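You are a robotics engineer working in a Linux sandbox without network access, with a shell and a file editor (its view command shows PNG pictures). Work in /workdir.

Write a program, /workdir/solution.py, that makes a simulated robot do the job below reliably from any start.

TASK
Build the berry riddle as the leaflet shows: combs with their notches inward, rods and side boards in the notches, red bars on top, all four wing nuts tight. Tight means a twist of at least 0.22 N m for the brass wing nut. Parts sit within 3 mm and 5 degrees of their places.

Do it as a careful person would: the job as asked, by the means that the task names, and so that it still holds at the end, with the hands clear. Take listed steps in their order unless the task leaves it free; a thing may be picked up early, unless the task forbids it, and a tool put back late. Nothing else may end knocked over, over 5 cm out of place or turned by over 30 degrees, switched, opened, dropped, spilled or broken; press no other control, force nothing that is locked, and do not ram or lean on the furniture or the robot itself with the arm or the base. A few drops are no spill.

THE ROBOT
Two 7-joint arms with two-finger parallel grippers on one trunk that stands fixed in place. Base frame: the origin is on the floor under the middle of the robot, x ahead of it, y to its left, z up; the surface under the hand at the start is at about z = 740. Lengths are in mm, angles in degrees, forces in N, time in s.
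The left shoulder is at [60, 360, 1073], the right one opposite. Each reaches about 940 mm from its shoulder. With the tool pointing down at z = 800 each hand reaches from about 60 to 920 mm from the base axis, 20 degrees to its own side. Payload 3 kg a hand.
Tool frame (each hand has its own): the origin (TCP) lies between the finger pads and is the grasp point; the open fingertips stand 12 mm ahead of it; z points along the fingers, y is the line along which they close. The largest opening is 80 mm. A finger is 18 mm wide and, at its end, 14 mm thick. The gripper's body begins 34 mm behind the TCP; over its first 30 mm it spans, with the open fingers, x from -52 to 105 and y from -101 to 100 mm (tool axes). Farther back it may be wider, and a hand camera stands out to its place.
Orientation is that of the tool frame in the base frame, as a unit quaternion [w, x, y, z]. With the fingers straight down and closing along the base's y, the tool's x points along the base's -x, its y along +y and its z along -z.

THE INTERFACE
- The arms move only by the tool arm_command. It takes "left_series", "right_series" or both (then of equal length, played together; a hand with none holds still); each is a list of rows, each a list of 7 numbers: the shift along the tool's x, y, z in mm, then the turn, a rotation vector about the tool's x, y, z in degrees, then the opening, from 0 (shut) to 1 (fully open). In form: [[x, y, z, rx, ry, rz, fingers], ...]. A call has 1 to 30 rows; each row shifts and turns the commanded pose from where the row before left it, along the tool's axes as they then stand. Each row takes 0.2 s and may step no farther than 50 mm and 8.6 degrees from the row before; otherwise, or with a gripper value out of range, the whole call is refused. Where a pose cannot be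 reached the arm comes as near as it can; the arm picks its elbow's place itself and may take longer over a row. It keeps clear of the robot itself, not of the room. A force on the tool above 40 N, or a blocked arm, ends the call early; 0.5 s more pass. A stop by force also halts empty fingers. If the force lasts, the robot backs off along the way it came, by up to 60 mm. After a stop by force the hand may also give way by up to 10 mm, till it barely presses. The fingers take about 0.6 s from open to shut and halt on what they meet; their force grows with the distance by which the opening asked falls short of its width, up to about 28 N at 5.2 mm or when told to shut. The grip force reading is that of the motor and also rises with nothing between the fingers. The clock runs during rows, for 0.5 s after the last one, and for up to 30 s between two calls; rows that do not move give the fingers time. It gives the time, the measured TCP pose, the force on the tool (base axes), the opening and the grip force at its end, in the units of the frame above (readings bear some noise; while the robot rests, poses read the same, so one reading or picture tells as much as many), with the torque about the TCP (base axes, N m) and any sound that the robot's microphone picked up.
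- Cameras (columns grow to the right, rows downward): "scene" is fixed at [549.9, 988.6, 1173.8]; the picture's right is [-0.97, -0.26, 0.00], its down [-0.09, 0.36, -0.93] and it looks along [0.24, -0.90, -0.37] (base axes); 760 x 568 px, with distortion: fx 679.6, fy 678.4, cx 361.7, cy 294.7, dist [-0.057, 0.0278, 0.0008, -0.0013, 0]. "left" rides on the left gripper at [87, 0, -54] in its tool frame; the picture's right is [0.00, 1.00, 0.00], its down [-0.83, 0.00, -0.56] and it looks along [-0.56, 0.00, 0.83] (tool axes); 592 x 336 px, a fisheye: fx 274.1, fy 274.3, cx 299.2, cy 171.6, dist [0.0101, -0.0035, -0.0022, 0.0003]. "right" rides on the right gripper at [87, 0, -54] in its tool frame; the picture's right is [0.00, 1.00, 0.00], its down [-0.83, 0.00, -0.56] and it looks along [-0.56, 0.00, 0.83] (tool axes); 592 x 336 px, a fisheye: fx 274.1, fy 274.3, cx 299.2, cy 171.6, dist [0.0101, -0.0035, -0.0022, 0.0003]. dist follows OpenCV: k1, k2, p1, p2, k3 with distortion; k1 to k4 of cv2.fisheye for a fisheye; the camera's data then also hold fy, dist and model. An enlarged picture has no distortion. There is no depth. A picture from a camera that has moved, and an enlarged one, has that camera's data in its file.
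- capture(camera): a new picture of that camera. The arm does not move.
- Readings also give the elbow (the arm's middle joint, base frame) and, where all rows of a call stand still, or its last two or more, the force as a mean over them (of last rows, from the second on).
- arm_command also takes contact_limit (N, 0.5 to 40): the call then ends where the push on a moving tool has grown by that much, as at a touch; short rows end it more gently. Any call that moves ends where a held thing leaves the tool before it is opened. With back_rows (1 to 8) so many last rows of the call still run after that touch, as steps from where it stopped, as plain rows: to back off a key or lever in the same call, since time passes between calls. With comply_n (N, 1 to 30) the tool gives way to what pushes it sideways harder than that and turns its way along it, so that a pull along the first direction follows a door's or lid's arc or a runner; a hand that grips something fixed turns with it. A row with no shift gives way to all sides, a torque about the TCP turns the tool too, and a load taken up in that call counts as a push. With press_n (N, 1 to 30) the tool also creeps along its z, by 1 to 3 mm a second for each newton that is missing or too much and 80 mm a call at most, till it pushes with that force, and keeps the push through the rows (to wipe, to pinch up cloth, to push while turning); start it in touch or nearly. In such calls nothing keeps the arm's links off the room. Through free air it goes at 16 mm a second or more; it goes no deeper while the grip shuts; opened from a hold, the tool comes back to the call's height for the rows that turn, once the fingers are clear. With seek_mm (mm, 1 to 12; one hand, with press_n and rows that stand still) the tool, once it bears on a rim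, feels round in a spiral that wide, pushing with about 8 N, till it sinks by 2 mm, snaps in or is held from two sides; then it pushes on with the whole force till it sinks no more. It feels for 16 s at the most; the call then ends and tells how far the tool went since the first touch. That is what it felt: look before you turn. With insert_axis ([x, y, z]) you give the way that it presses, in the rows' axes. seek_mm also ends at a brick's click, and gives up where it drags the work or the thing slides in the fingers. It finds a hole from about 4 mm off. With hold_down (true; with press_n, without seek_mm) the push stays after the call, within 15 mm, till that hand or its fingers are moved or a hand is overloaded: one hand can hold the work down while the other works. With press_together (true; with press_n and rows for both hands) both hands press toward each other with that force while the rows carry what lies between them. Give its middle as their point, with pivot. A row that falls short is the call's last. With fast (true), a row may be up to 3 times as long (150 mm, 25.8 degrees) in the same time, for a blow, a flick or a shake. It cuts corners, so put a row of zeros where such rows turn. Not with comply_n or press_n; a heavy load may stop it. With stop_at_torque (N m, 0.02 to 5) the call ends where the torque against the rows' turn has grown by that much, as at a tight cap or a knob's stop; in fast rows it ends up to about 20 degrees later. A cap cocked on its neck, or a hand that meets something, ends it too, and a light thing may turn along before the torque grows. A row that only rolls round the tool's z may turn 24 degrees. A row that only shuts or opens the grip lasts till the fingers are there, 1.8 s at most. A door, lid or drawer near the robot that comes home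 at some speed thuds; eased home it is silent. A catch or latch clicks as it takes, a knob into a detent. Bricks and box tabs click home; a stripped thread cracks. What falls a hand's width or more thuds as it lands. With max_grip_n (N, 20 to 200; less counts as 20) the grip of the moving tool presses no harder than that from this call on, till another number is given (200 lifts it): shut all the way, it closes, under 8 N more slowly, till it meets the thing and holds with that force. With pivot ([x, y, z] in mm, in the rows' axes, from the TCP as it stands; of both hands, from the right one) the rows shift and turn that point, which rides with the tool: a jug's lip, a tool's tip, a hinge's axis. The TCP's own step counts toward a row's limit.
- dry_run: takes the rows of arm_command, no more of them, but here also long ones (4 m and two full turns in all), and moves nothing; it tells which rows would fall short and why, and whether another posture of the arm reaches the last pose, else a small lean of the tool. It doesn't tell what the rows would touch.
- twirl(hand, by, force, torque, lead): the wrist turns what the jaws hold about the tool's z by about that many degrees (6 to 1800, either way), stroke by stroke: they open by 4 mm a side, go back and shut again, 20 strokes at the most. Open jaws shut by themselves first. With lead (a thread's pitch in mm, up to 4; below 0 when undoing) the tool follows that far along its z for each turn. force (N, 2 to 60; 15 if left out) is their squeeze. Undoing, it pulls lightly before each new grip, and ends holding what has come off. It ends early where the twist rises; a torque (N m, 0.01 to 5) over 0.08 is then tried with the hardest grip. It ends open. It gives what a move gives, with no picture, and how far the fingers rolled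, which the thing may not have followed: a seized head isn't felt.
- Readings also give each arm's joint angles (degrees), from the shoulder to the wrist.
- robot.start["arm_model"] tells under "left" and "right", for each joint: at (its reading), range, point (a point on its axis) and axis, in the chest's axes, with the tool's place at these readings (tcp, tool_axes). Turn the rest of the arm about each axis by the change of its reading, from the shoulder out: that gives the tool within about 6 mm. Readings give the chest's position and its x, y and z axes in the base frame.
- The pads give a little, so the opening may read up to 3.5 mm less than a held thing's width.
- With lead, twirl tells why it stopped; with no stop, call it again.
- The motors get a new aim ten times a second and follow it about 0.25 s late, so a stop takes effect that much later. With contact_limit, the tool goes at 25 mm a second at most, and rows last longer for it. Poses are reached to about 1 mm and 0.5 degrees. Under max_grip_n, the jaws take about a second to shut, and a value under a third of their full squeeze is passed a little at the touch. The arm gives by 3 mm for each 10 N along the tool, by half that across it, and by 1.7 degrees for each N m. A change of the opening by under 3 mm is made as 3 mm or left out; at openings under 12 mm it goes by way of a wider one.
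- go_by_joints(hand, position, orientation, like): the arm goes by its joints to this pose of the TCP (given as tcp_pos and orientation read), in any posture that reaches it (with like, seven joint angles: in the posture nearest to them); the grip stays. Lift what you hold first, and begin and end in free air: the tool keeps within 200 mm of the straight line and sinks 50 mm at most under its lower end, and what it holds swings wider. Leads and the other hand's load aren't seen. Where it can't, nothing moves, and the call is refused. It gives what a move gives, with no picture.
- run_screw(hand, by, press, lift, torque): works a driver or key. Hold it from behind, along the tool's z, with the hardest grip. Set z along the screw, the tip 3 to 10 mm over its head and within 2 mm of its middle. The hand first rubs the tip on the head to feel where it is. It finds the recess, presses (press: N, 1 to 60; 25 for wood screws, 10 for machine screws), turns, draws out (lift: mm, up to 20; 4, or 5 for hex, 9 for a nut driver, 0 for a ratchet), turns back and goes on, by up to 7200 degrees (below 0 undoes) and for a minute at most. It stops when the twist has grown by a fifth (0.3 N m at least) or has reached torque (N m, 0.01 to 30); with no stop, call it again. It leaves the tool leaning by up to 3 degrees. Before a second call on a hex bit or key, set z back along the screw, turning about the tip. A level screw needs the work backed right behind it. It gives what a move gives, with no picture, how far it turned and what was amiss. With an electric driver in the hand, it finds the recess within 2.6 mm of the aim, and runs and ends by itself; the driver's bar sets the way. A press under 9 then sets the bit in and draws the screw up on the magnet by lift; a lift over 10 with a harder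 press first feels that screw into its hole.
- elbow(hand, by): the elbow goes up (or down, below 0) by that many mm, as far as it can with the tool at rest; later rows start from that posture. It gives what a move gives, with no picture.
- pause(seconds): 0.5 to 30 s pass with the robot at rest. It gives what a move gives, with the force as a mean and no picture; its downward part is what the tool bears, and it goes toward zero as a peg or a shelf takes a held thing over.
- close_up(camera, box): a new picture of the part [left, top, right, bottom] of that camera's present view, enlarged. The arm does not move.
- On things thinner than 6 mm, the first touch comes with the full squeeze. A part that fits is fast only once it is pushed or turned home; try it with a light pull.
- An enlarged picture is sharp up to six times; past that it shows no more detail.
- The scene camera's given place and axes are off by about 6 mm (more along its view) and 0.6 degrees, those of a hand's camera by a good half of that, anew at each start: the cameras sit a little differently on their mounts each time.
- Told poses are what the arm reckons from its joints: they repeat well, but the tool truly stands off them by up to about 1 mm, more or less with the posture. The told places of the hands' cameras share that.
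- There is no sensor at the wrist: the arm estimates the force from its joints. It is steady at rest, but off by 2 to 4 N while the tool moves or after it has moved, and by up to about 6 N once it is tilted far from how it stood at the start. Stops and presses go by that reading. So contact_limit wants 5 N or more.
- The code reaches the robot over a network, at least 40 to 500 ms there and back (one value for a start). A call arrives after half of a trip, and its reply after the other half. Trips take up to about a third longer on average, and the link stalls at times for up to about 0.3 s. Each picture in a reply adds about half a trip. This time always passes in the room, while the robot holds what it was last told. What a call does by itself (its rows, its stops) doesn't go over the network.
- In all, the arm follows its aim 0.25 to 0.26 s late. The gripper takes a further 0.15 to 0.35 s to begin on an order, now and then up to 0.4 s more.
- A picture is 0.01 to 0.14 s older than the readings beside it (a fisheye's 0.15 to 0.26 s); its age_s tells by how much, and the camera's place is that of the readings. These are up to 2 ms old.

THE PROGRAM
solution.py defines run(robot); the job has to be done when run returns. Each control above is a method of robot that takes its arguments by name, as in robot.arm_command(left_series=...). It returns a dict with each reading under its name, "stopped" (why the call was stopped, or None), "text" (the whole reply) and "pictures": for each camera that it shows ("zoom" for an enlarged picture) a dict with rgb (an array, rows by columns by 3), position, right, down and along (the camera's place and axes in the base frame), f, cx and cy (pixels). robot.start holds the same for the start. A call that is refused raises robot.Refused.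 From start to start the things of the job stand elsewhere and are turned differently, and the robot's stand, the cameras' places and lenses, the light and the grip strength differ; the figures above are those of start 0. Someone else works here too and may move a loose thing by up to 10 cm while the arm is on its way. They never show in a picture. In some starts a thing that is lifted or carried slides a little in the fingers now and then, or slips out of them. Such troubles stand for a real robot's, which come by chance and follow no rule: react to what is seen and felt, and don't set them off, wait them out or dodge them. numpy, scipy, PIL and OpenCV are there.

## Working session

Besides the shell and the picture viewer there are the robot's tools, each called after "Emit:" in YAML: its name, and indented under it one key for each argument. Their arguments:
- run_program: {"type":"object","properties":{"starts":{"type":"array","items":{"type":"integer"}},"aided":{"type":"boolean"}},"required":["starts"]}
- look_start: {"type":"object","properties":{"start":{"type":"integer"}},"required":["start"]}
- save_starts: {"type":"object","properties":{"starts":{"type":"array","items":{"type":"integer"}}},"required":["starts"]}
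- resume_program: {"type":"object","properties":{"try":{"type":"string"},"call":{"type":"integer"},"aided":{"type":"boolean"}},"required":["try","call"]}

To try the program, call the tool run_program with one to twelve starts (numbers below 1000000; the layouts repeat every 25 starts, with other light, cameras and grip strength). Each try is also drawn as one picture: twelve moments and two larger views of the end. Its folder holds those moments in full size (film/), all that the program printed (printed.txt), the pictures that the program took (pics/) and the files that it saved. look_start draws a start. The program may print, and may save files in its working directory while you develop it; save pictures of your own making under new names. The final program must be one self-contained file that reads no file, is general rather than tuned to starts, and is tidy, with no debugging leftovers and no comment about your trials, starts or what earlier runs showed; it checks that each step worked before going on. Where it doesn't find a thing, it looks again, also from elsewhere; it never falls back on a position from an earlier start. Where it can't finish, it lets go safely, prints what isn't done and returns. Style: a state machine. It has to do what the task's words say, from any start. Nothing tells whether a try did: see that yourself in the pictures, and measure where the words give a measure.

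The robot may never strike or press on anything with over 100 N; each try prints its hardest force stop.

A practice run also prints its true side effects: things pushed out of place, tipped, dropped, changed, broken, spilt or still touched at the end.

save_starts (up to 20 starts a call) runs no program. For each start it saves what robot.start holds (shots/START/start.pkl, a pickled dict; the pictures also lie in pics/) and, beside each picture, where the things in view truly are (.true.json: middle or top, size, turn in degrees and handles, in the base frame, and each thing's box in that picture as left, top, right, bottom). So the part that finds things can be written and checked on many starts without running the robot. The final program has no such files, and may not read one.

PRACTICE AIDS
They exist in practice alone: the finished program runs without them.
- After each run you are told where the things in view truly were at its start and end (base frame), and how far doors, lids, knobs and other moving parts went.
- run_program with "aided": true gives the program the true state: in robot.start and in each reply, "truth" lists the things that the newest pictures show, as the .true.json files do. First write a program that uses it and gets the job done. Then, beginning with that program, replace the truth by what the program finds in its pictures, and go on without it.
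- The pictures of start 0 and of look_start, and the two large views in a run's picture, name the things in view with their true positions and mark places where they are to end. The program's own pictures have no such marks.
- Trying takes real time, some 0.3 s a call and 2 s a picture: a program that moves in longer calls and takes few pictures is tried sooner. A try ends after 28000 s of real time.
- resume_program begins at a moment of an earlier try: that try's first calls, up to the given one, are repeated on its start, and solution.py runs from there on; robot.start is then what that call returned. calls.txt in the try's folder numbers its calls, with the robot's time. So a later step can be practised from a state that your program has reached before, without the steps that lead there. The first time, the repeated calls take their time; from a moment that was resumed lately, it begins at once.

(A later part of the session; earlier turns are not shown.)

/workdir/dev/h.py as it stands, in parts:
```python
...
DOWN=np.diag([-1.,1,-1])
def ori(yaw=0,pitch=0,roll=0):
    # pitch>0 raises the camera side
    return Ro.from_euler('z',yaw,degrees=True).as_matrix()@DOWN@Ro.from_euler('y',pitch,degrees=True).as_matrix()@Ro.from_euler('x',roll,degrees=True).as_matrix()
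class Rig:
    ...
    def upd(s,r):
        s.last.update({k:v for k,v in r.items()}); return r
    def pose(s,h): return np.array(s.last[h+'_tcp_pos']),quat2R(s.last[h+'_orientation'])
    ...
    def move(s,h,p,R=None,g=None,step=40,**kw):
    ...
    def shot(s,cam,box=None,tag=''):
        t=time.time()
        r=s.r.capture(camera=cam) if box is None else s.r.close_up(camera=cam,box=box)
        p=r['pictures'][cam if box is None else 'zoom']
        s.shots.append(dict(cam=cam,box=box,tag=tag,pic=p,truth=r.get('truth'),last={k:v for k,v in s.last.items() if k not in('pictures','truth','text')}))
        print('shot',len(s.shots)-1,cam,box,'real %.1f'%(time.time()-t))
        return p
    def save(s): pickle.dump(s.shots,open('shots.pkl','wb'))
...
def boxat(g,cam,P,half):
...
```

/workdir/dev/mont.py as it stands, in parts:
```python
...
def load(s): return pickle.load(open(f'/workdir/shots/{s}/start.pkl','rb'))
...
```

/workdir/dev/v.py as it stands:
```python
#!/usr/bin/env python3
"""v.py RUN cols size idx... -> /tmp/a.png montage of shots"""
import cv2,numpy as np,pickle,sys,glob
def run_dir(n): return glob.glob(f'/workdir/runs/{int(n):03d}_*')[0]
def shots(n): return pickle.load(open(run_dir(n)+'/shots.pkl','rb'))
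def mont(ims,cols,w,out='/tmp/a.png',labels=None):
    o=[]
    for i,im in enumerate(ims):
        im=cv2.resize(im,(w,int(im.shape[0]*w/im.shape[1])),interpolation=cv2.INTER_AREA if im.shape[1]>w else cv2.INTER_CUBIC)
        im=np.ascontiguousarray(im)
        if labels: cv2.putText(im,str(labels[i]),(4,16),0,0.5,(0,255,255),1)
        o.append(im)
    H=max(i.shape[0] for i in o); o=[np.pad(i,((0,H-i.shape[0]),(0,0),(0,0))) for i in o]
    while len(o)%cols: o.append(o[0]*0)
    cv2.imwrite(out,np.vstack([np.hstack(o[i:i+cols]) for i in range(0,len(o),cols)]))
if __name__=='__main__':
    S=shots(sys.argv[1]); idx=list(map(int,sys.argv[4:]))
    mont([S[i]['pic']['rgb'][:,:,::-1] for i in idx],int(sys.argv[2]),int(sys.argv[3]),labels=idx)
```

View /tmp/a.png

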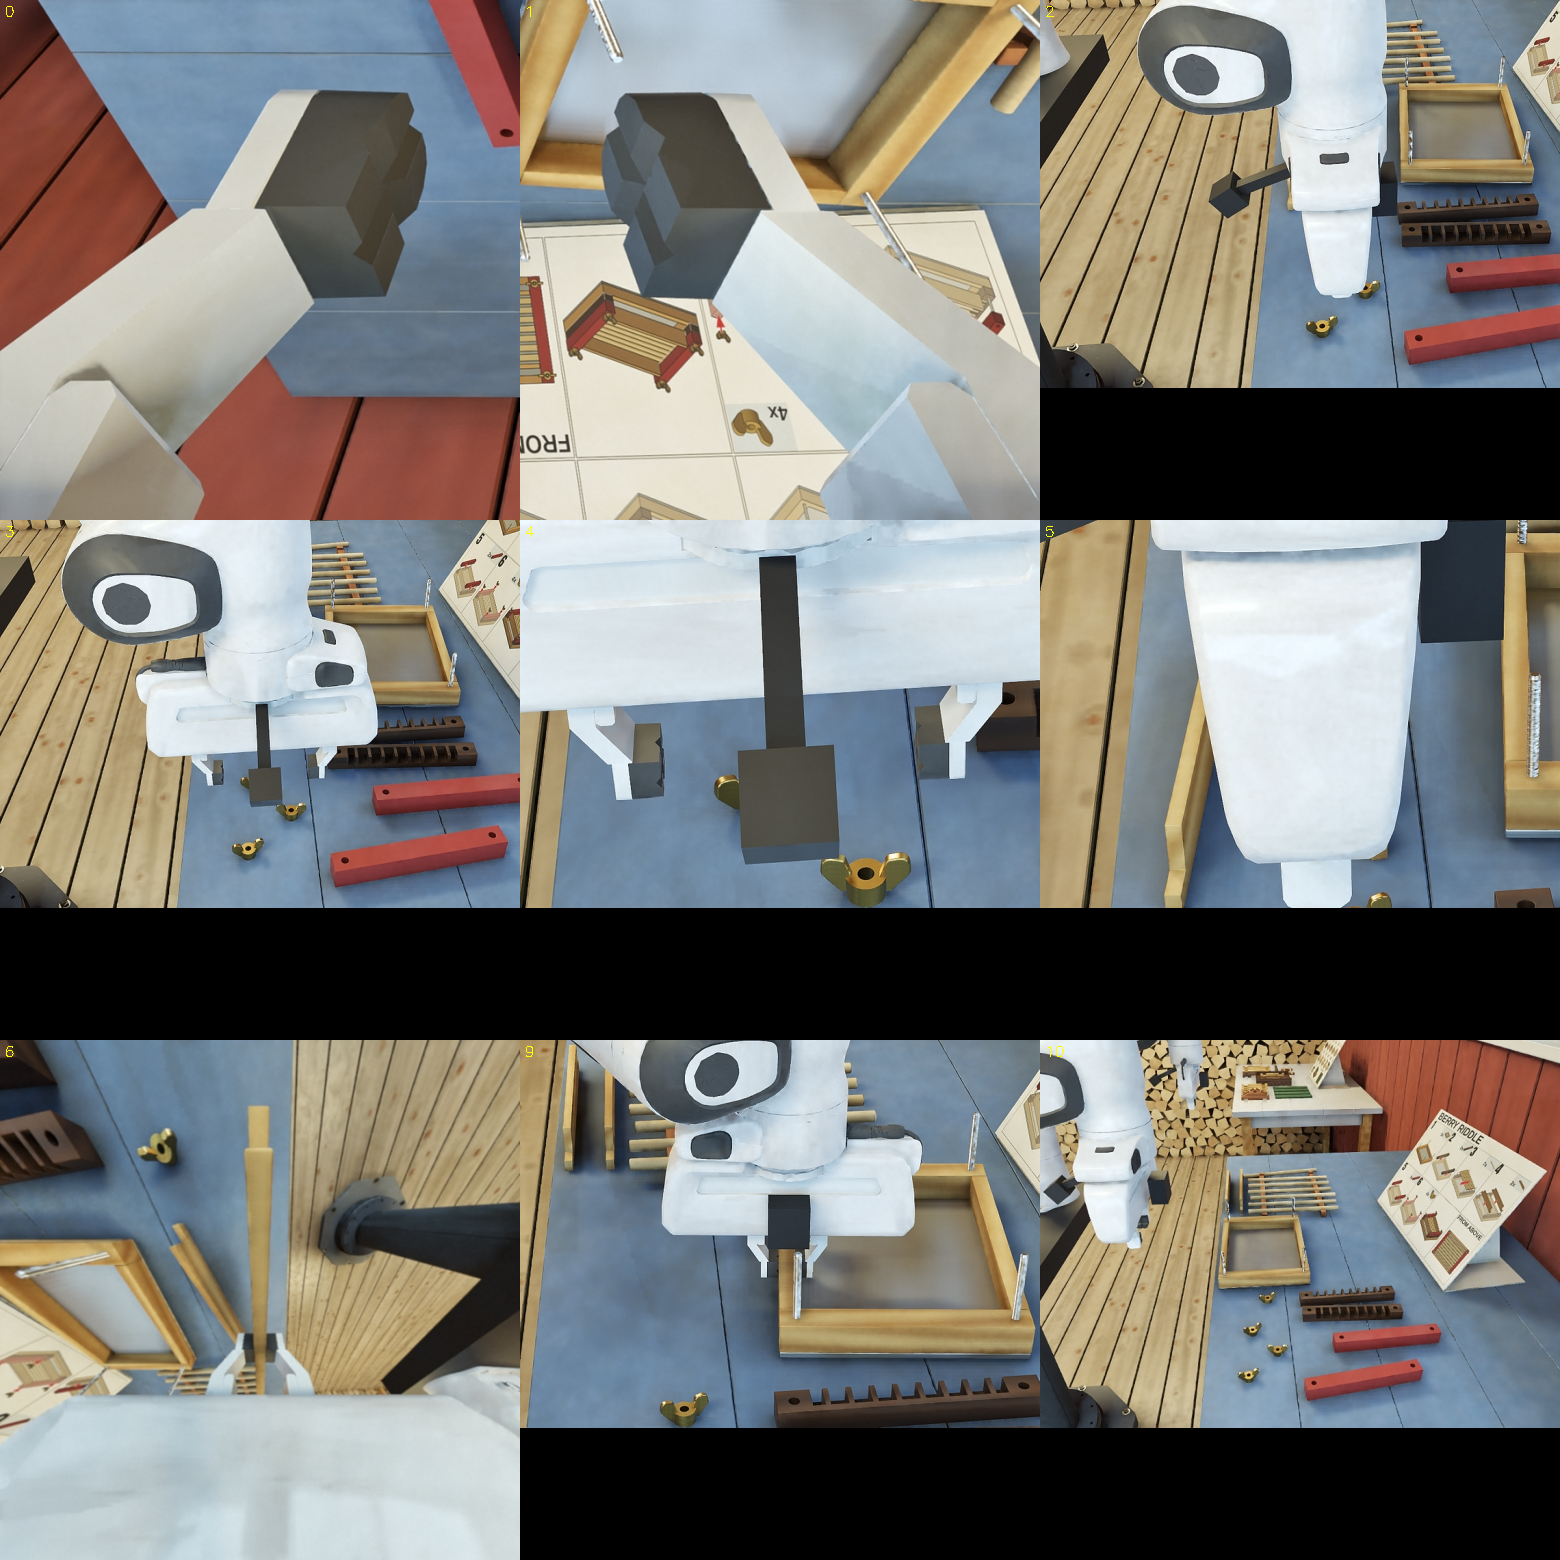

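```bash
cd /workdir
cat > solution.py <<'E'
import sys; sys.path.insert(0,'/workdir/dev')
from h import *
def run(robot):
    g=Rig(robot); h='right'
    g.move(h,[680,-118,950],ori(0)); 
    base,R=g.pose(h); cmd=np.array([680,-118,950.])
    def step(seq,tag):
        rows=[[float(v) for v in DOWN.T@np.array(d,float)]+[0,0,0,1] for d in seq]
        cmd[:]+=np.sum(seq,axis=0)
        r=g.upd(robot.arm_command(right_series=rows)); p,R=g.pose(h)
        print(tag,np.round(cmd,1),'e',np.round(p-cmd,1),np.round(Ro.from_matrix(R@DOWN.T).as_rotvec(degrees=True),1),r['right_wrist_force'],r['time'])
    for ax in (0,1):
        for sg in (1,-1):
            for i in range(7):
                d=np.zeros(3); d[ax]=0.3*sg; step([d],'small%d%+d'%(ax,sg))
    rng=np.random.default_rng(0)
    for k in range(5):
        d=rng.uniform(-20,20,3); step([d],'move'); step([[0,0,0]]*5,'  wait')
        pts=[np.zeros(3)]+[np.array([math.cos(i*2.2),math.sin(i*2.2),.5*math.cos(i*1.3)])*2.5*(1-i/12) for i in range(13)]
        step(np.diff(pts,axis=0),'  dither')
    for k in range(5): step([[0,0,-3]]*3,'down')
    for k in range(3): step([[0,0,3]]*3,'up')
E
```

```text
(no output)
```

Emit:
run_program:
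  starts: [3]

```text
start 3: the program ran to its end; ended at 65 s after 52 calls; force stops 0; side effects: none; picture: runs/008_start3/film.png
truly, at the start (base frame, mm): riddle base middle [868.0, 9.0, 785.0], turned -96.0 degrees; birch rod middle [752.0, 464.0, 746.0], turned 8.0 degrees; birch rod middle [770.0, 388.0, 758.0], turned 0.0 degrees; birch rod middle [770.0, 347.0, 758.0], turned 0.0 degrees; birch rod middle [770.0, 304.0, 758.0], turned 0.0 degrees; birch rod middle [776.0, 264.0, 758.0], turned 0.0 degrees; birch rod middle [770.0, 222.0, 758.0], turned 0.0 degrees; birch rod middle [770.0, 183.0, 758.0], turned 0.0 degrees; notched comb middle [844.0, -183.0, 750.0], turned -89.0 degrees; side board middle [612.0, -29.0, 759.0], turned -96.0 degrees; clamp bar middle [890.0, -309.0, 753.0], turned -88.0 degrees; notched comb middle [844.0, -233.0, 750.0], turned 87.0 degrees; side board middle [673.0, 1.0, 759.0], turned -78.0 degrees; clamp bar middle [828.0, -395.0, 753.0], turned -83.0 degrees; brass wing nut middle [683.0, -174.0, 750.0], turned 15.0 degrees; brass wing nut middle [652.0, -262.0, 750.0], turned 23.0 degrees
truly, at the end (base frame, mm): riddle base middle [868.0, 9.0, 785.0], turned -96.0 degrees; birch rod middle [752.0, 464.0, 746.0], turned 8.0 degrees; birch rod middle [770.0, 388.0, 758.0], turned 0.0 degrees; birch rod middle [770.0, 347.0, 758.0], turned 0.0 degrees; birch rod middle [770.0, 304.0, 758.0], turned 0.0 degrees; birch rod middle [776.0, 264.0, 758.0], turned 0.0 degrees; birch rod middle [770.0, 222.0, 758.0], turned 0.0 degrees; birch rod middle [770.0, 183.0, 758.0], turned 0.0 degrees; notched comb middle [844.0, -183.0, 750.0], turned -89.0 degrees; side board middle [612.0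, -29.0, 759.0], turned -96.0 degrees; clamp bar middle [890.0, -309.0, 753.0], turned -88.0 degrees; notched comb middle [844.0, -233.0, 750.0], turned 87.0 degrees; side board middle [673.0, 1.0, 759.0], turned -78.0 degrees; clamp bar middle [828.0, -395.0, 753.0], turned -83.0 degrees; brass wing nut middle [683.0, -174.0, 750.0], turned 15.0 degrees; brass wing nut middle [652.0, -262.0, 750.0], turned 23.0 degrees
0.5
small1-1 [ 680.  -116.5  950. ] e [-0.1  0.   0. ] [ 0.  -0.1  0. ] [0.8, 0.4, 1.2] 21.4
small1-1 [ 680.  -116.8  950. ] e [-0.1  0.2  0. ] [ 0.  -0.1  0. ] [0.7, 0.4, 1.2] 22.3
small1-1 [ 680.  -117.1  950. ] e [-0.1 -0.6  0. ] [ 0.  -0.1  0. ] [0.3, 0.3, 1.4] 23.1
small1-1 [ 680.  -117.4  950. ] e [-0.1 -0.2  0. ] [ 0.  -0.1  0. ] [0.1, 0.2, 1.4] 24.0
small1-1 [ 680.  -117.7  950. ] e [-0.1  0.1  0. ] [ 0.  -0.1  0. ] [0.3, 0.1, 1.2] 24.9
small1-1 [ 680. -118.  950.] e [-0.1 -0.6  0. ] [ 0.  -0.1  0. ] [0.0, 0.5, 1.4] 25.7
move [ 685.5 -127.2  931.6] e [-0.4 -0.2  1. ] [ 0.  -0.1  0. ] [0.2, 0.4, 1.2] 26.6
  wait [ 685.5 -127.2  931.6] e [-0.2 -0.1 -0. ] [ 0.  -0.1  0. ] [0.6, 0.4, 0.4] 28.2
  dither [ 685.5 -127.2  931.6] e [-0.6  0.2 -0.2] [ 0.  -0.1  0. ] [-0.8, -0.2, -0.1] 31.5
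move [ 666.1 -114.7  948.1] e [-0.2 -0.6 -0.7] [-0.1 -0.1  0. ] [1.4, -1.4, -0.1] 32.3
  wait [ 666.1 -114.7  948.1] e [ 0.1 -0.1 -0. ] [ 0.  -0.1  0. ] [1.5, -1.1, 0.2] 34.0
  dither [ 666.1 -114.7  948.1] e [-0.   0.1  0.5] [ 0.  -0.1  0. ] [-0.3, -1.0, 0.4] 37.2
move [ 670.4 -105.5  949.9] e [ 0.3  0.1 -0.1] [0. 0. 0.] [-0.4, -0.9, 0.2] 38.1
  wait [ 670.4 -105.5  949.9] e [0.3 0.2 0. ] [ 0.  -0.1  0. ] [-0.4, -0.9, 0.2] 39.8
  dither [ 670.4 -105.5  949.9] e [-0.   0.5  0.3] [ 0.  -0.1  0. ] [-0.1, -0.9, 0.5] 43.0
move [687.8 -92.9 930. ] e [ 0.3  0.8 -0.5] [0. 0. 0.] [-0.6, 0.6, 1.0] 44.0
  wait [687.8 -92.9 930. ] e [ 0.3  0.5 -0.3] [ 0.  -0.1  0. ] [-0.9, 0.8, 1.3] 45.7
  dither [687.8 -92.9 930. ] e [ 0.2  0.7 -0.4] [ 0.  -0.1  0. ] [0.6, 0.5, 0.9] 49.0
move [ 702.1 -111.5  939.2] e [ 0.4  0.7 -0.1] [0.1 0.  0. ] [1.1, -0.1, 1.2] 49.8
  wait [ 702.1 -111.5  939.2] e [ 0.4  0.3 -0.2] [ 0.  -0.1  0. ] [1.1, 0.0, 1.3] 51.5
  dither [ 702.1 -111.5  939.2] e [ 0.6  0.6 -0.1] [ 0.  -0.1  0. ] [1.6, 0.2, 1.7] 54.7
down [ 702.1 -111.5  930.2] e [0.7 0.6 0. ] [ 0.  -0.1  0. ] [0.9, -0.6, 1.6] 56.0
down [ 702.1 -111.5  921.2] e [0.4 0.6 0.2] [ 0.  -0.1  0. ] [0.3, -0.5, 1.3] 57.3
down [ 702.1 -111.5  912.2] e [ 0.6  0.6 -0.1] [ 0.  -0.1  0. ] [0.9, -0.7, 0.4] 58.5
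down [ 702.1 -111.5  903.2] e [0.7 0.8 0.1] [ 0.  -0.1  0. ] [1.1, -0.4, 0.5] 59.8
down [ 702.1 -111.5  894.2] e [0.5 0.6 0. ] [ 0.  -0.1  0. ] [0.5, 0.0, 0.8] 61.0
up [ 702.1 -111.5  903.2] e [ 0.6  0.5 -0.1] [ 0.  -0.1  0. ] [0.8, -0.9, 0.8] 62.3
up [ 702.1 -111.5  912.2] e [ 0.5  0.3 -0.3] [ 0.  -0.1  0. ] [-0.3, -0.5, 0.8] 63.5
up [ 702.1 -111.5  921.2] e [ 0.2  0.3 -0.3] [ 0.  -0.1  0. ] [-0.1, 0.0, 0.6] 64.8
```

```bash
cd /workdir; cat runs/008*/printed.txt | head -32
```

```text
move right [ 680 -118  950] err [-0.1  0.  -0.3] [-0.11  0.11  0.  ] stop None F [0.7, -0.6, 1.2] gap 80.0 t 1.6 real 0.5 []
small0+1 [ 680.3 -118.   950. ] e [-0.6 -0.6 -0.2] [ 0.  -0.1  0. ] [1.6, 0.1, 1.1] 2.5
small0+1 [ 680.6 -118.   950. ] e [ 0.  -0.8 -0.1] [0. 0. 0.] [1.7, 0.3, 1.2] 3.4
small0+1 [ 680.9 -118.   950. ] e [-0.2 -0.7 -0.1] [ 0.  -0.1  0. ] [1.8, 0.2, 1.3] 4.2
small0+1 [ 681.2 -118.   950. ] e [-0.5 -0.7 -0.1] [ 0.  -0.1  0. ] [1.4, 0.2, 1.3] 5.1
small0+1 [ 681.5 -118.   950. ] e [-0.8 -0.7 -0.1] [ 0.  -0.1  0. ] [1.7, 0.2, 1.4] 5.9
small0+1 [ 681.8 -118.   950. ] e [-0.2 -0.8  0.1] [ 0.  -0.1  0. ] [1.0, -0.1, 1.2] 6.8
small0+1 [ 682.1 -118.   950. ] e [-0.5 -0.7  0.1] [ 0.  -0.1  0. ] [1.1, -0.1, 1.1] 7.6
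small0-1 [ 681.8 -118.   950. ] e [-0.2 -0.7  0.1] [ 0.  -0.1  0. ] [1.0, -0.4, 1.3] 8.5
small0-1 [ 681.5 -118.   950. ] e [ 0.1 -0.7  0.1] [ 0.  -0.1  0. ] [1.3, -0.1, 1.1] 9.3
small0-1 [ 681.2 -118.   950. ] e [-0.5 -0.4 -0.1] [ 0.  -0.1  0. ] [1.3, -0.2, 1.0] 10.2
small0-1 [ 680.9 -118.   950. ] e [-0.2 -0.4  0. ] [ 0.  -0.1  0. ] [1.0, -0.2, 1.2] 11.1
small0-1 [ 680.6 -118.   950. ] e [ 0.1 -0.4 -0.1] [ 0.  -0.1  0. ] [1.1, -0.1, 1.3] 11.9
small0-1 [ 680.3 -118.   950. ] e [ 0.4 -0.4  0. ] [ 0.  -0.1  0. ] [1.2, -0.1, 1.0] 12.8
small0-1 [ 680. -118.  950.] e [-0.3 -0.6 -0.1] [ 0.  -0.1  0. ] [1.1, 0.2, 1.5] 13.7
small1+1 [ 680.  -117.7  950. ] e [-0.4  0.2 -0.1] [ 0.  -0.1  0. ] [0.7, 0.4, 1.4] 14.5
small1+1 [ 680.  -117.4  950. ] e [-0.3 -0.2 -0.1] [ 0.  -0.1  0. ] [0.7, 0.5, 1.1] 15.4
small1+1 [ 680.  -117.1  950. ] e [-0.3 -0.5 -0.1] [ 0.  -0.1  0. ] [0.8, 0.2, 1.6] 16.2
small1+1 [ 680.  -116.8  950. ] e [-0.3 -0.8 -0.1] [ 0.  -0.1  0. ] [0.8, 0.3, 1.5] 17.1
small1+1 [ 680.  -116.5  950. ] e [-0.2  0.   0. ] [ 0.  -0.1  0. ] [0.6, 0.3, 1.1] 17.9
small1+1 [ 680.  -116.2  950. ] e [-0.1 -0.4  0. ] [ 0.  -0.1  0. ] [0.7, 0.3, 1.2] 18.8
small1+1 [ 680.  -115.9  950. ] e [-0.1 -0.6  0. ] [ 0.  -0.1  0. ] [0.7, 0.2, 1.2] 19.7
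small1-1 [ 680.  -116.2  950. ] e [-0.1 -0.4  0. ] [ 0.  -0.1  0. ] [0.7, 0.4, 1.3] 20.5
small1-1 [ 680.  -116.5  950. ] e [-0.1  0.   0. ] [ 0.  -0.1  0. ] [0.8, 0.4, 1.2] 21.4
small1-1 [ 680.  -116.8  950. ] e [-0.1  0.2  0. ] [ 0.  -0.1  0. ] [0.7, 0.4, 1.2] 22.3
small1-1 [ 680.  -117.1  950. ] e [-0.1 -0.6  0. ] [ 0.  -0.1  0. ] [0.3, 0.3, 1.4] 23.1
small1-1 [ 680.  -117.4  950. ] e [-0.1 -0.2  0. ] [ 0.  -0.1  0. ] [0.1, 0.2, 1.4] 24.0
small1-1 [ 680.  -117.7  950. ] e [-0.1  0.1  0. ] [ 0.  -0.1  0. ] [0.3, 0.1, 1.2] 24.9
small1-1 [ 680. -118.  950.] e [-0.1 -0.6  0. ] [ 0.  -0.1  0. ] [0.0, 0.5, 1.4] 25.7
move [ 685.5 -127.2  931.6] e [-0.4 -0.2  1. ] [ 0.  -0.1  0. ] [0.2, 0.4, 1.2] 26.6
  wait [ 685.5 -127.2  931.6] e [-0.2 -0.1 -0. ] [ 0.  -0.1  0. ] [0.6, 0.4, 0.4] 28.2
  dither [ 685.5 -127.2  931.6] e [-0.6  0.2 -0.2] [ 0.  -0.1  0. ] [-0.8, -0.2, -0.1] 31.5
```

```bash
cd /workdir; cat > solution.py <<'E'
import sys; sys.path.insert(0,'/workdir/dev')
from h import *
def run(robot):
    g=Rig(robot); h='right'
    g.move(h,[680,-118,950],ori(0)); 
    cmd=np.array([680,-118,950.])
    def step(seq,tag):
        rows=[[float(v) for v in DOWN.T@np.array(d,float)]+[0,0,0,1] for d in seq]
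        cmd[:]+=np.sum(seq,axis=0)
        r=g.upd(robot.arm_command(right_series=rows)); p,R=g.pose(h)
        print(tag,np.round(cmd[:2],1),'p',p,'e',np.round(p-cmd,1))
    Z=[[0,0,0]]
    for k in range(10): step([[0,0,5]]+Z+[[0.2,0.2,-5]]+Z*3,'z')
    for k in range(10): step([[3,3,0]]+Z+[[-2.8,-2.8,0]]+Z*3,'xy')
    for k in range(10): step([[0.2,0.2,0]]+[[0,0,-1]]*4+Z*3,'slow')
    for k in range(3): step(Z*10,'wait')
    for k in range(6): step([[0,0,-1.5]]*2,'nowait')
    print('END')
    for k in range(40): print('.'*70)
E
```

```text
(no output)
```

Emit:
run_program:
  starts: [3]

```text
start 3: the program ran to its end; ended at 76 s after 40 calls; force stops 0; side effects: none; picture: runs/009_start3/film.png
truly, at the start (base frame, mm): riddle base middle [868.0, 9.0, 785.0], turned -96.0 degrees; birch rod middle [752.0, 464.0, 746.0], turned 8.0 degrees; birch rod middle [770.0, 388.0, 758.0], turned 0.0 degrees; birch rod middle [770.0, 347.0, 758.0], turned 0.0 degrees; birch rod middle [770.0, 304.0, 758.0], turned 0.0 degrees; birch rod middle [776.0, 264.0, 758.0], turned 0.0 degrees; birch rod middle [770.0, 222.0, 758.0], turned 0.0 degrees; birch rod middle [770.0, 183.0, 758.0], turned 0.0 degrees; notched comb middle [844.0, -183.0, 750.0], turned -89.0 degrees; side board middle [612.0, -29.0, 759.0], turned -96.0 degrees; clamp bar middle [890.0, -309.0, 753.0], turned -88.0 degrees; notched comb middle [844.0, -233.0, 750.0], turned 87.0 degrees; side board middle [673.0, 1.0, 759.0], turned -78.0 degrees; clamp bar middle [828.0, -395.0, 753.0], turned -83.0 degrees; brass wing nut middle [683.0, -174.0, 750.0], turned 15.0 degrees; brass wing nut middle [652.0, -262.0, 750.0], turned 23.0 degrees
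truly, at the end (base frame, mm): riddle base middle [868.0, 9.0, 785.0], turned -96.0 degrees; birch rod middle [752.0, 464.0, 746.0], turned 8.0 degrees; birch rod middle [770.0, 388.0, 758.0], turned 0.0 degrees; birch rod middle [770.0, 347.0, 758.0], turned 0.0 degrees; birch rod middle [770.0, 304.0, 758.0], turned 0.0 degrees; birch rod middle [776.0, 264.0, 758.0], turned 0.0 degrees; birch rod middle [770.0, 222.0, 758.0], turned 0.0 degrees; birch rod middle [770.0, 183.0, 758.0], turned 0.0 degrees; notched comb middle [844.0, -183.0, 750.0], turned -89.0 degrees; side board middle [612.0, -29.0, 759.0], turned -96.0 degrees; clamp bar middle [890.0, -309.0, 753.0], turned -88.0 degrees; notched comb middle [844.0, -233.0, 750.0], turned 87.0 degrees; side board middle [673.0, 1.0, 759.0], turned -78.0 degrees; clamp bar middle [828.0, -395.0, 753.0], turned -83.0 degrees; brass wing nut middle [683.0, -174.0, 750.0], turned 15.0 degrees; brass wing nut middle [652.0, -262.0, 750.0], turned 23.0 degrees
..............
......................................................................
......................................................................
......................................................................
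......................................................................
......................................................................
......................................................................
......................................................................
......................................................................
......................................................................
......................................................................
......................................................................
......................................................................
......................................................................
......................................................................
......................................................................
......................................................................
......................................................................
......................................................................
......................................................................
......................................................................
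......................................................................
......................................................................
......................................................................
......................................................................
......................................................................
......................................................................
......................................................................
......................................................................
......................................................................
......................................................................
......................................................................
......................................................................
......................................................................
......................................................................
......................................................................
```

```bash
cd /workdir; cat runs/009*/printed.txt | head -40
```

```text
move right [ 680 -118  950] err [-0.4  0.2  0.2] [-0.11  0.11  0.  ] stop None F [0.7, -0.5, 1.5] gap 80.0 t 1.6 real 0.5 []
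z [ 680.2 -117.8] p [ 680.  -118.3  949.9] e [-0.2 -0.5 -0.1]
z [ 680.4 -117.6] p [ 680.1 -117.9  949.7] e [-0.3 -0.3 -0.3]
z [ 680.6 -117.4] p [ 679.9 -117.9  950. ] e [-0.7 -0.5  0. ]
z [ 680.8 -117.2] p [ 681.  -117.8  949.8] e [ 0.2 -0.6 -0.2]
z [ 681. -117.] p [ 680.8 -117.7  950.3] e [-0.2 -0.7  0.3]
z [ 681.2 -116.8] p [ 680.9 -117.1  950.3] e [-0.3 -0.3  0.3]
z [ 681.4 -116.6] p [ 680.9 -117.1  950.2] e [-0.5 -0.5  0.2]
z [ 681.6 -116.4] p [ 681.3 -116.7  949.9] e [-0.3 -0.3 -0.1]
z [ 681.8 -116.2] p [ 681.2 -116.6  950.1] e [-0.6 -0.4  0.1]
z [ 682. -116.] p [ 681.9 -116.7  950.2] e [-0.1 -0.7  0.2]
xy [ 682.2 -115.8] p [ 681.9 -116.2  950.1] e [-0.3 -0.4  0.1]
xy [ 682.4 -115.6] p [ 682.4 -115.7  950. ] e [-0.  -0.1  0. ]
xy [ 682.6 -115.4] p [ 682.2 -115.6  949.8] e [-0.4 -0.2 -0.2]
xy [ 682.8 -115.2] p [ 682.6 -115.2  949.9] e [-0.2 -0.  -0.1]
xy [ 683. -115.] p [ 682.3 -115.2  949.8] e [-0.7 -0.2 -0.2]
xy [ 683.2 -114.8] p [ 683.1 -114.9  950.1] e [-0.1 -0.1  0.1]
xy [ 683.4 -114.6] p [ 683.2 -115.   950.3] e [-0.2 -0.4  0.3]
xy [ 683.6 -114.4] p [ 683.8 -114.   950.1] e [0.2 0.4 0.1]
xy [ 683.8 -114.2] p [ 683.7 -114.   950.1] e [-0.1  0.2  0.1]
xy [ 684. -114.] p [ 683.4 -113.9  949.7] e [-0.6  0.1 -0.3]
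slow [ 684.2 -113.8] p [ 684.4 -114.   946.1] e [ 0.2 -0.2  0.1]
slow [ 684.4 -113.6] p [ 684.7 -113.8  942.5] e [ 0.3 -0.2  0.5]
slow [ 684.6 -113.4] p [ 684.6 -113.9  937.9] e [-0.  -0.5 -0.1]
slow [ 684.8 -113.2] p [ 684.7 -114.   934.4] e [-0.1 -0.8  0.4]
slow [ 685. -113.] p [ 685.2 -113.3  930.5] e [ 0.2 -0.3  0.5]
slow [ 685.2 -112.8] p [ 685.2 -113.3  926.6] e [-0.  -0.5  0.6]
slow [ 685.4 -112.6] p [ 685.1 -113.1  922.5] e [-0.3 -0.5  0.5]
slow [ 685.6 -112.4] p [ 685.4 -112.8  917.8] e [-0.2 -0.4 -0.2]
slow [ 685.8 -112.2] p [ 685.4 -112.8  914.4] e [-0.4 -0.6  0.4]
slow [ 686. -112.] p [ 685.6 -112.1  910.3] e [-0.4 -0.1  0.3]
wait [ 686. -112.] p [ 685.6 -112.1  910.3] e [-0.4 -0.1  0.3]
wait [ 686. -112.] p [ 685.6 -112.1  910.3] e [-0.4 -0.1  0.3]
wait [ 686. -112.] p [ 685.6 -112.1  910.3] e [-0.4 -0.1  0.3]
nowait [ 686. -112.] p [ 685.6 -112.   906.8] e [-0.4 -0.  -0.2]
nowait [ 686. -112.] p [ 685.6 -112.1  903.8] e [-0.4 -0.1 -0.2]
nowait [ 686. -112.] p [ 685.8 -112.   901. ] e [-0.2 -0.   0. ]
nowait [ 686. -112.] p [ 685.5 -112.1  897.4] e [-0.5 -0.1 -0.6]
nowait [ 686. -112.] p [ 685.7 -112.1  895.1] e [-0.3 -0.1  0.1]
nowait [ 686. -112.] p [ 685.7 -111.9  892.3] e [-0.3  0.1  0.3]
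```

```bash
cd /workdir
python3 - <<'E'
import pickle,numpy as np
np.set_printoptions(precision=3,suppress=True,linewidth=200)
A=[]
for s in range(30):
    d=pickle.load(open(f'/workdir/shots/{s}/start.pkl','rb'))
    for h in ('left','right'):
        c=d['pictures'][h]; m=d['arm_model'][h]
        R=np.array(m['tool_axes']).T; p=np.array(d[h+'_tcp_pos'])
        C=np.c_[c['right'],c['down'],c['along']]
        A.append(np.r_[R.T@(c['position']-p),R.T@C[:,2],R.T@C[:,0],c['f'],c['cx'],c['cy'],p-np.array(m['tcp'])-d['chest position']])
A=np.array(A); print(A.mean(0)); print(A.std(0))
print(set((d:=pickle.load(open(f'/workdir/shots/{s}/start.pkl','rb'))['pictures']['scene'])['f'] for s in range(30)))
E
cat > solution.py <<'E'
import sys; sys.path.insert(0,'/workdir/dev')
from h import *
import io,contextlib
def run(robot):
  with contextlib.redirect_stdout(open('log.txt','w')):
    g=Rig(robot)
    def view(h,p,R,targets,tag):
        g.move(h,p,R); g.upd(robot.pause(seconds=0.6))
        g.shot(h,[100,0,492,250],tag)
        for P,half in targets: g.shot(h,boxat(g,h,P,half),tag)
    g.move('left',[500,400,1050],ori(0))
    c=[844,-208,760]
    for yaw,p,pitch in ((0,[800,-210,880],0),(90,[790,-170,880],0),(-90,[790,-250,880],0),(-90,[770,-250,960],-20),(-170,[780,-210,860],20),(-170,[740,-210,930],0)):
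        view('right',p,ori(yaw,pitch),[(c,110),([762,-208,760],50)],'cal')
    g.move('right',[740,-210,930],ori(-90))
    # close looks
    view('right',[830,-240,810],ori(-170,25),[([844,-183,760],70),([900,-183,760],60),([926,-233,760],50)],'comb')
    g.move('right',[740,-260,900],ori(-90))
    view('right',[740,-262,800],ori(0),[([652,-262,750],50)],'nut')
    view('right',[652,-240,790],ori(0),[([652,-262,750],50)],'nut')
    g.move('right',[652,-240,880]); view('right',[652,-262,790],ori(90),[([652,-262,750],50)],'nut')
    g.move('right',[652,-262,900])
    view('right',[780,-110,900],ori(0),[([780,-105,800],70),([945,-120,800],50)],'base')
    view('right',[790,-90,900],ori(90),[([780,-105,800],70),([790,120,800],50)],'base')
    view('right',[620,-200,830],ori(90),[([600,-140,760],60),([698,-110,760],60)],'board')
    g.move('right',[500,-300,1000],ori(0))
    view('left',[780,290,900],ori(0),[([770,290,758],110),([700,430,758],60)],'rods')
    view('left',[770,330,880],ori(-90),[([770,290,758],110),([700,430,758],60)],'rods')
    view('left',[760,100,920],ori(-90),[([790,120,800],70)],'base')
    view('left',[780,130,920],ori(170,20),[([790,120,800],70)],'base')
    g.save()
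E
```

```text
[ 86.612  -0.041 -53.984  -0.562   0.      0.827   0.      1.     -0.    274.1   299.2   171.6     0.022  -0.01    0.027]
[0.256 0.299 0.268 0.001 0.001 0.    0.001 0.    0.001 0.    0.    0.    0.138 0.161 0.145]
{645.9, 649.9, 666.7, 679.6, 684.0, 684.6, 687.8, 690.9, 692.1, 696.4, 712.3, 714.1, 594.5, 727.7, 731.4, 733.7, 607.3, 620.9, 749.4, 622.9, 626.3, 627.3, 630.1, 637.2, 638.1}
```

Emit:
run_program:
  starts: [3]

```text
start 3: the program ran to its end; ended at 89 s after 87 calls; force stops 0; side effects: none; picture: runs/010_start3/film.png
truly, at the start (base frame, mm): riddle base middle [868.0, 9.0, 785.0], turned -96.0 degrees; birch rod middle [752.0, 464.0, 746.0], turned 8.0 degrees; birch rod middle [770.0, 388.0, 758.0], turned 0.0 degrees; birch rod middle [770.0, 347.0, 758.0], turned 0.0 degrees; birch rod middle [770.0, 304.0, 758.0], turned 0.0 degrees; birch rod middle [776.0, 264.0, 758.0], turned 0.0 degrees; birch rod middle [770.0, 222.0, 758.0], turned 0.0 degrees; birch rod middle [770.0, 183.0, 758.0], turned 0.0 degrees; notched comb middle [844.0, -183.0, 750.0], turned -89.0 degrees; side board middle [612.0, -29.0, 759.0], turned -96.0 degrees; clamp bar middle [890.0, -309.0, 753.0], turned -88.0 degrees; notched comb middle [844.0, -233.0, 750.0], turned 87.0 degrees; side board middle [673.0, 1.0, 759.0], turned -78.0 degrees; clamp bar middle [828.0, -395.0, 753.0], turned -83.0 degrees; brass wing nut middle [683.0, -174.0, 750.0], turned 15.0 degrees; brass wing nut middle [652.0, -262.0, 750.0], turned 23.0 degrees
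truly, at the end (base frame, mm): riddle base middle [868.0, 9.0, 785.0], turned -96.0 degrees; birch rod middle [752.0, 464.0, 746.0], turned 8.0 degrees; birch rod middle [770.0, 388.0, 758.0], turned 0.0 degrees; birch rod middle [770.0, 347.0, 758.0], turned 0.0 degrees; birch rod middle [770.0, 304.0, 758.0], turned 0.0 degrees; birch rod middle [776.0, 264.0, 758.0], turned 0.0 degrees; birch rod middle [770.0, 222.0, 758.0], turned 0.0 degrees; birch rod middle [770.0, 183.0, 758.0], turned 0.0 degrees; notched comb middle [844.0, -183.0, 750.0], turned -89.0 degrees; side board middle [612.0, -29.0, 759.0], turned -96.0 degrees; clamp bar middle [890.0, -309.0, 753.0], turned -88.0 degrees; notched comb middle [844.0, -233.0, 750.0], turned 87.0 degrees; side board middle [673.0, 1.0, 759.0], turned -78.0 degrees; clamp bar middle [828.0, -395.0, 753.0], turned -83.0 degrees; brass wing nut middle [683.0, -174.0, 750.0], turned 15.0 degrees; brass wing nut middle [652.0, -262.0, 750.0], turned 23.0 degrees
```

```bash
cd /workdir; grep -v ^shot runs/010*/log.txt | cut -c1-100; python3 - <<'E'
import sys; sys.path.insert(0,'dev')
from v import *
S=shots(10); print([(i,s['tag'],int(s['pic']['f'])) for i,s in enumerate(S)])
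E
python3 dev/v.py 10 3 520 19 20 21 23 25 27 29 35 39
```

```text
move left [ 500  400 1050] err [-0.6  0.1  0.4] [-0.11  0.   -0.23] stop None F [0.2, -0.5, 1.7] gap
move right [ 800 -210  880] err [ 0.   0.6 -0.2] [0.   0.11 0.  ] stop None F [-1.2, 0.5, 0.2] gap 8
move right [ 790 -170  880] err [0.5 0.5 0.4] [0.08 0.24 0.16] stop None F [0.7, -0.1, 1.4] gap 80.0
move right [ 790 -250  880] err [0.2 0.1 0.1] [ 0.24 -0.08 -0.16] stop None F [0.8, 0.4, 0.6] gap 80
move right [ 770 -250  960] err [ 0.  -0.7 -0.4] [-0.11  0.01 -0.41] stop None F [2.0, 0.1, 0.6] gap
move right [ 780 -210  860] err [ -4.1 -15.3  35.4] [-12.17  10.04  27.41] stop None F [-0.5, -0.6, 
move right [ 740 -210  930] err [ 35.9 -14.3 -34.8] [-3.92 -8.37 28.74] stop None F [-1.0, -0.5, -1.
move right [ 740 -210  930] err [0.6 0.1 0.6] [0.   0.   0.16] stop None F [0.8, -0.9, -1.1] gap 80.
move right [ 830 -240  810] err [-24.6   7.9  32. ] [-5.56  4.64 20.84] stop None F [-0.8, -0.6, 0.7
move right [ 740 -260  900] err [-0.2 -0.3 -0.1] [0.16 0.   0.32] stop None F [0.7, -0.4, 0.1] gap 8
move right [ 740 -262  800] err [0.2 0.7 0.3] [ 0.11  0.11 -0.11] stop None F [0.1, -0.6, 1.3] gap 8
move right [ 652 -240  790] err [ 0.  -0.8  0.1] [-0.46 -0.23  0.  ] stop None F [1.0, -0.9, 0.3] ga
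move right [ 652 -240  880] err [-0.2  0.1 -0.3] [-0.   -0.11  0.  ] stop None F [1.3, 0.0, 0.3] gap
move right [ 652 -262  790] err [ 0.3 -0.5 -0.1] [0.08 0.24 0.  ] stop None F [0.6, -0.4, 1.1] gap 8
move right [ 652 -262  900] err [-0.8  0.   0.2] [ 0.   -0.    0.08] stop None F [1.3, -0.7, 0.7] ga
move right [ 780 -110  900] err [ 0.2 -0.7 -0.3] [-0.23  0.11 -0.23] stop None F [-0.7, -0.7, 0.8] g
move right [790 -90 900] err [-0.1 -0.2  0.5] [-0.16  0.   -0.16] stop None F [0.5, -1.3, 1.8] gap 8
move right [ 620 -200  830] err [ 0.4  0.5 -0.9] [ 0.32 -0.32 -0.16] stop None F [0.4, -0.1, 0.2] ga
move right [ 500 -300 1000] err [-0.3 -1.3 -0.7] [ 0.34 -0.34  0.23] stop None F [0.4, -0.4, 0.1] ga
move left [780 290 900] err [0.6 0.2 1.1] [ 0.11  0.23 -0.11] stop None F [-0.2, 0.2, 1.8] gap 80.0 
move left [770 330 880] err [0.2 0.2 0.9] [ 0.   -0.16  0.16] stop None F [0.5, -1.0, 2.6] gap 80.0 
move left [760 100 920] err [-0.6  1.4 -0.3] [ 0.08 -0.08  0.08] stop None F [0.9, 0.4, 1.4] gap 80.
move left [780 130 920] err [-0.8  0.2 -0.2] [-0.22  0.02 -0.64] stop None F [-0.1, -1.0, 1.8] gap 8
[(0, 'cal', 283), (1, 'cal', 648), (2, 'cal', 1417), (3, 'cal', 283), (4, 'cal', 526), (5, 'cal', 1360), (6, 'cal', 283), (7, 'cal', 528), (8, 'cal', 1340), (9, 'cal', 283), (10, 'cal', 504), (11, 'cal', 1389), (12, 'cal', 283), (13, 'cal', 597), (14, 'cal', 1513), (15, 'cal', 283), (16, 'cal', 596), (17, 'cal', 1513), (18, 'comb', 283), (19, 'comb', 1003), (20, 'comb', 1153), (21, 'comb', 1154), (22, 'nut', 283), (23, 'nut', 1392), (24, 'nut', 283), (25, 'nut', 1504), (26, 'nut', 283), (27, 'nut', 1548), (28, 'base', 283), (29, 'base', 1088), (30, 'base', 1327), (31, 'base', 283), (32, 'base', 1065), (33, 'base', 1411), (34, 'board', 283), (35, 'board', 1182), (36, 'board', 992),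 (37, 'rods', 283), (38, 'rods', 600), (39, 'rods', 599), (40, 'rods', 283), (41, 'rods', 654), (42, 'rods', 906), (43, 'base', 283), (44, 'base', 1008), (45, 'base', 283), (46, 'base', 1103)]
```

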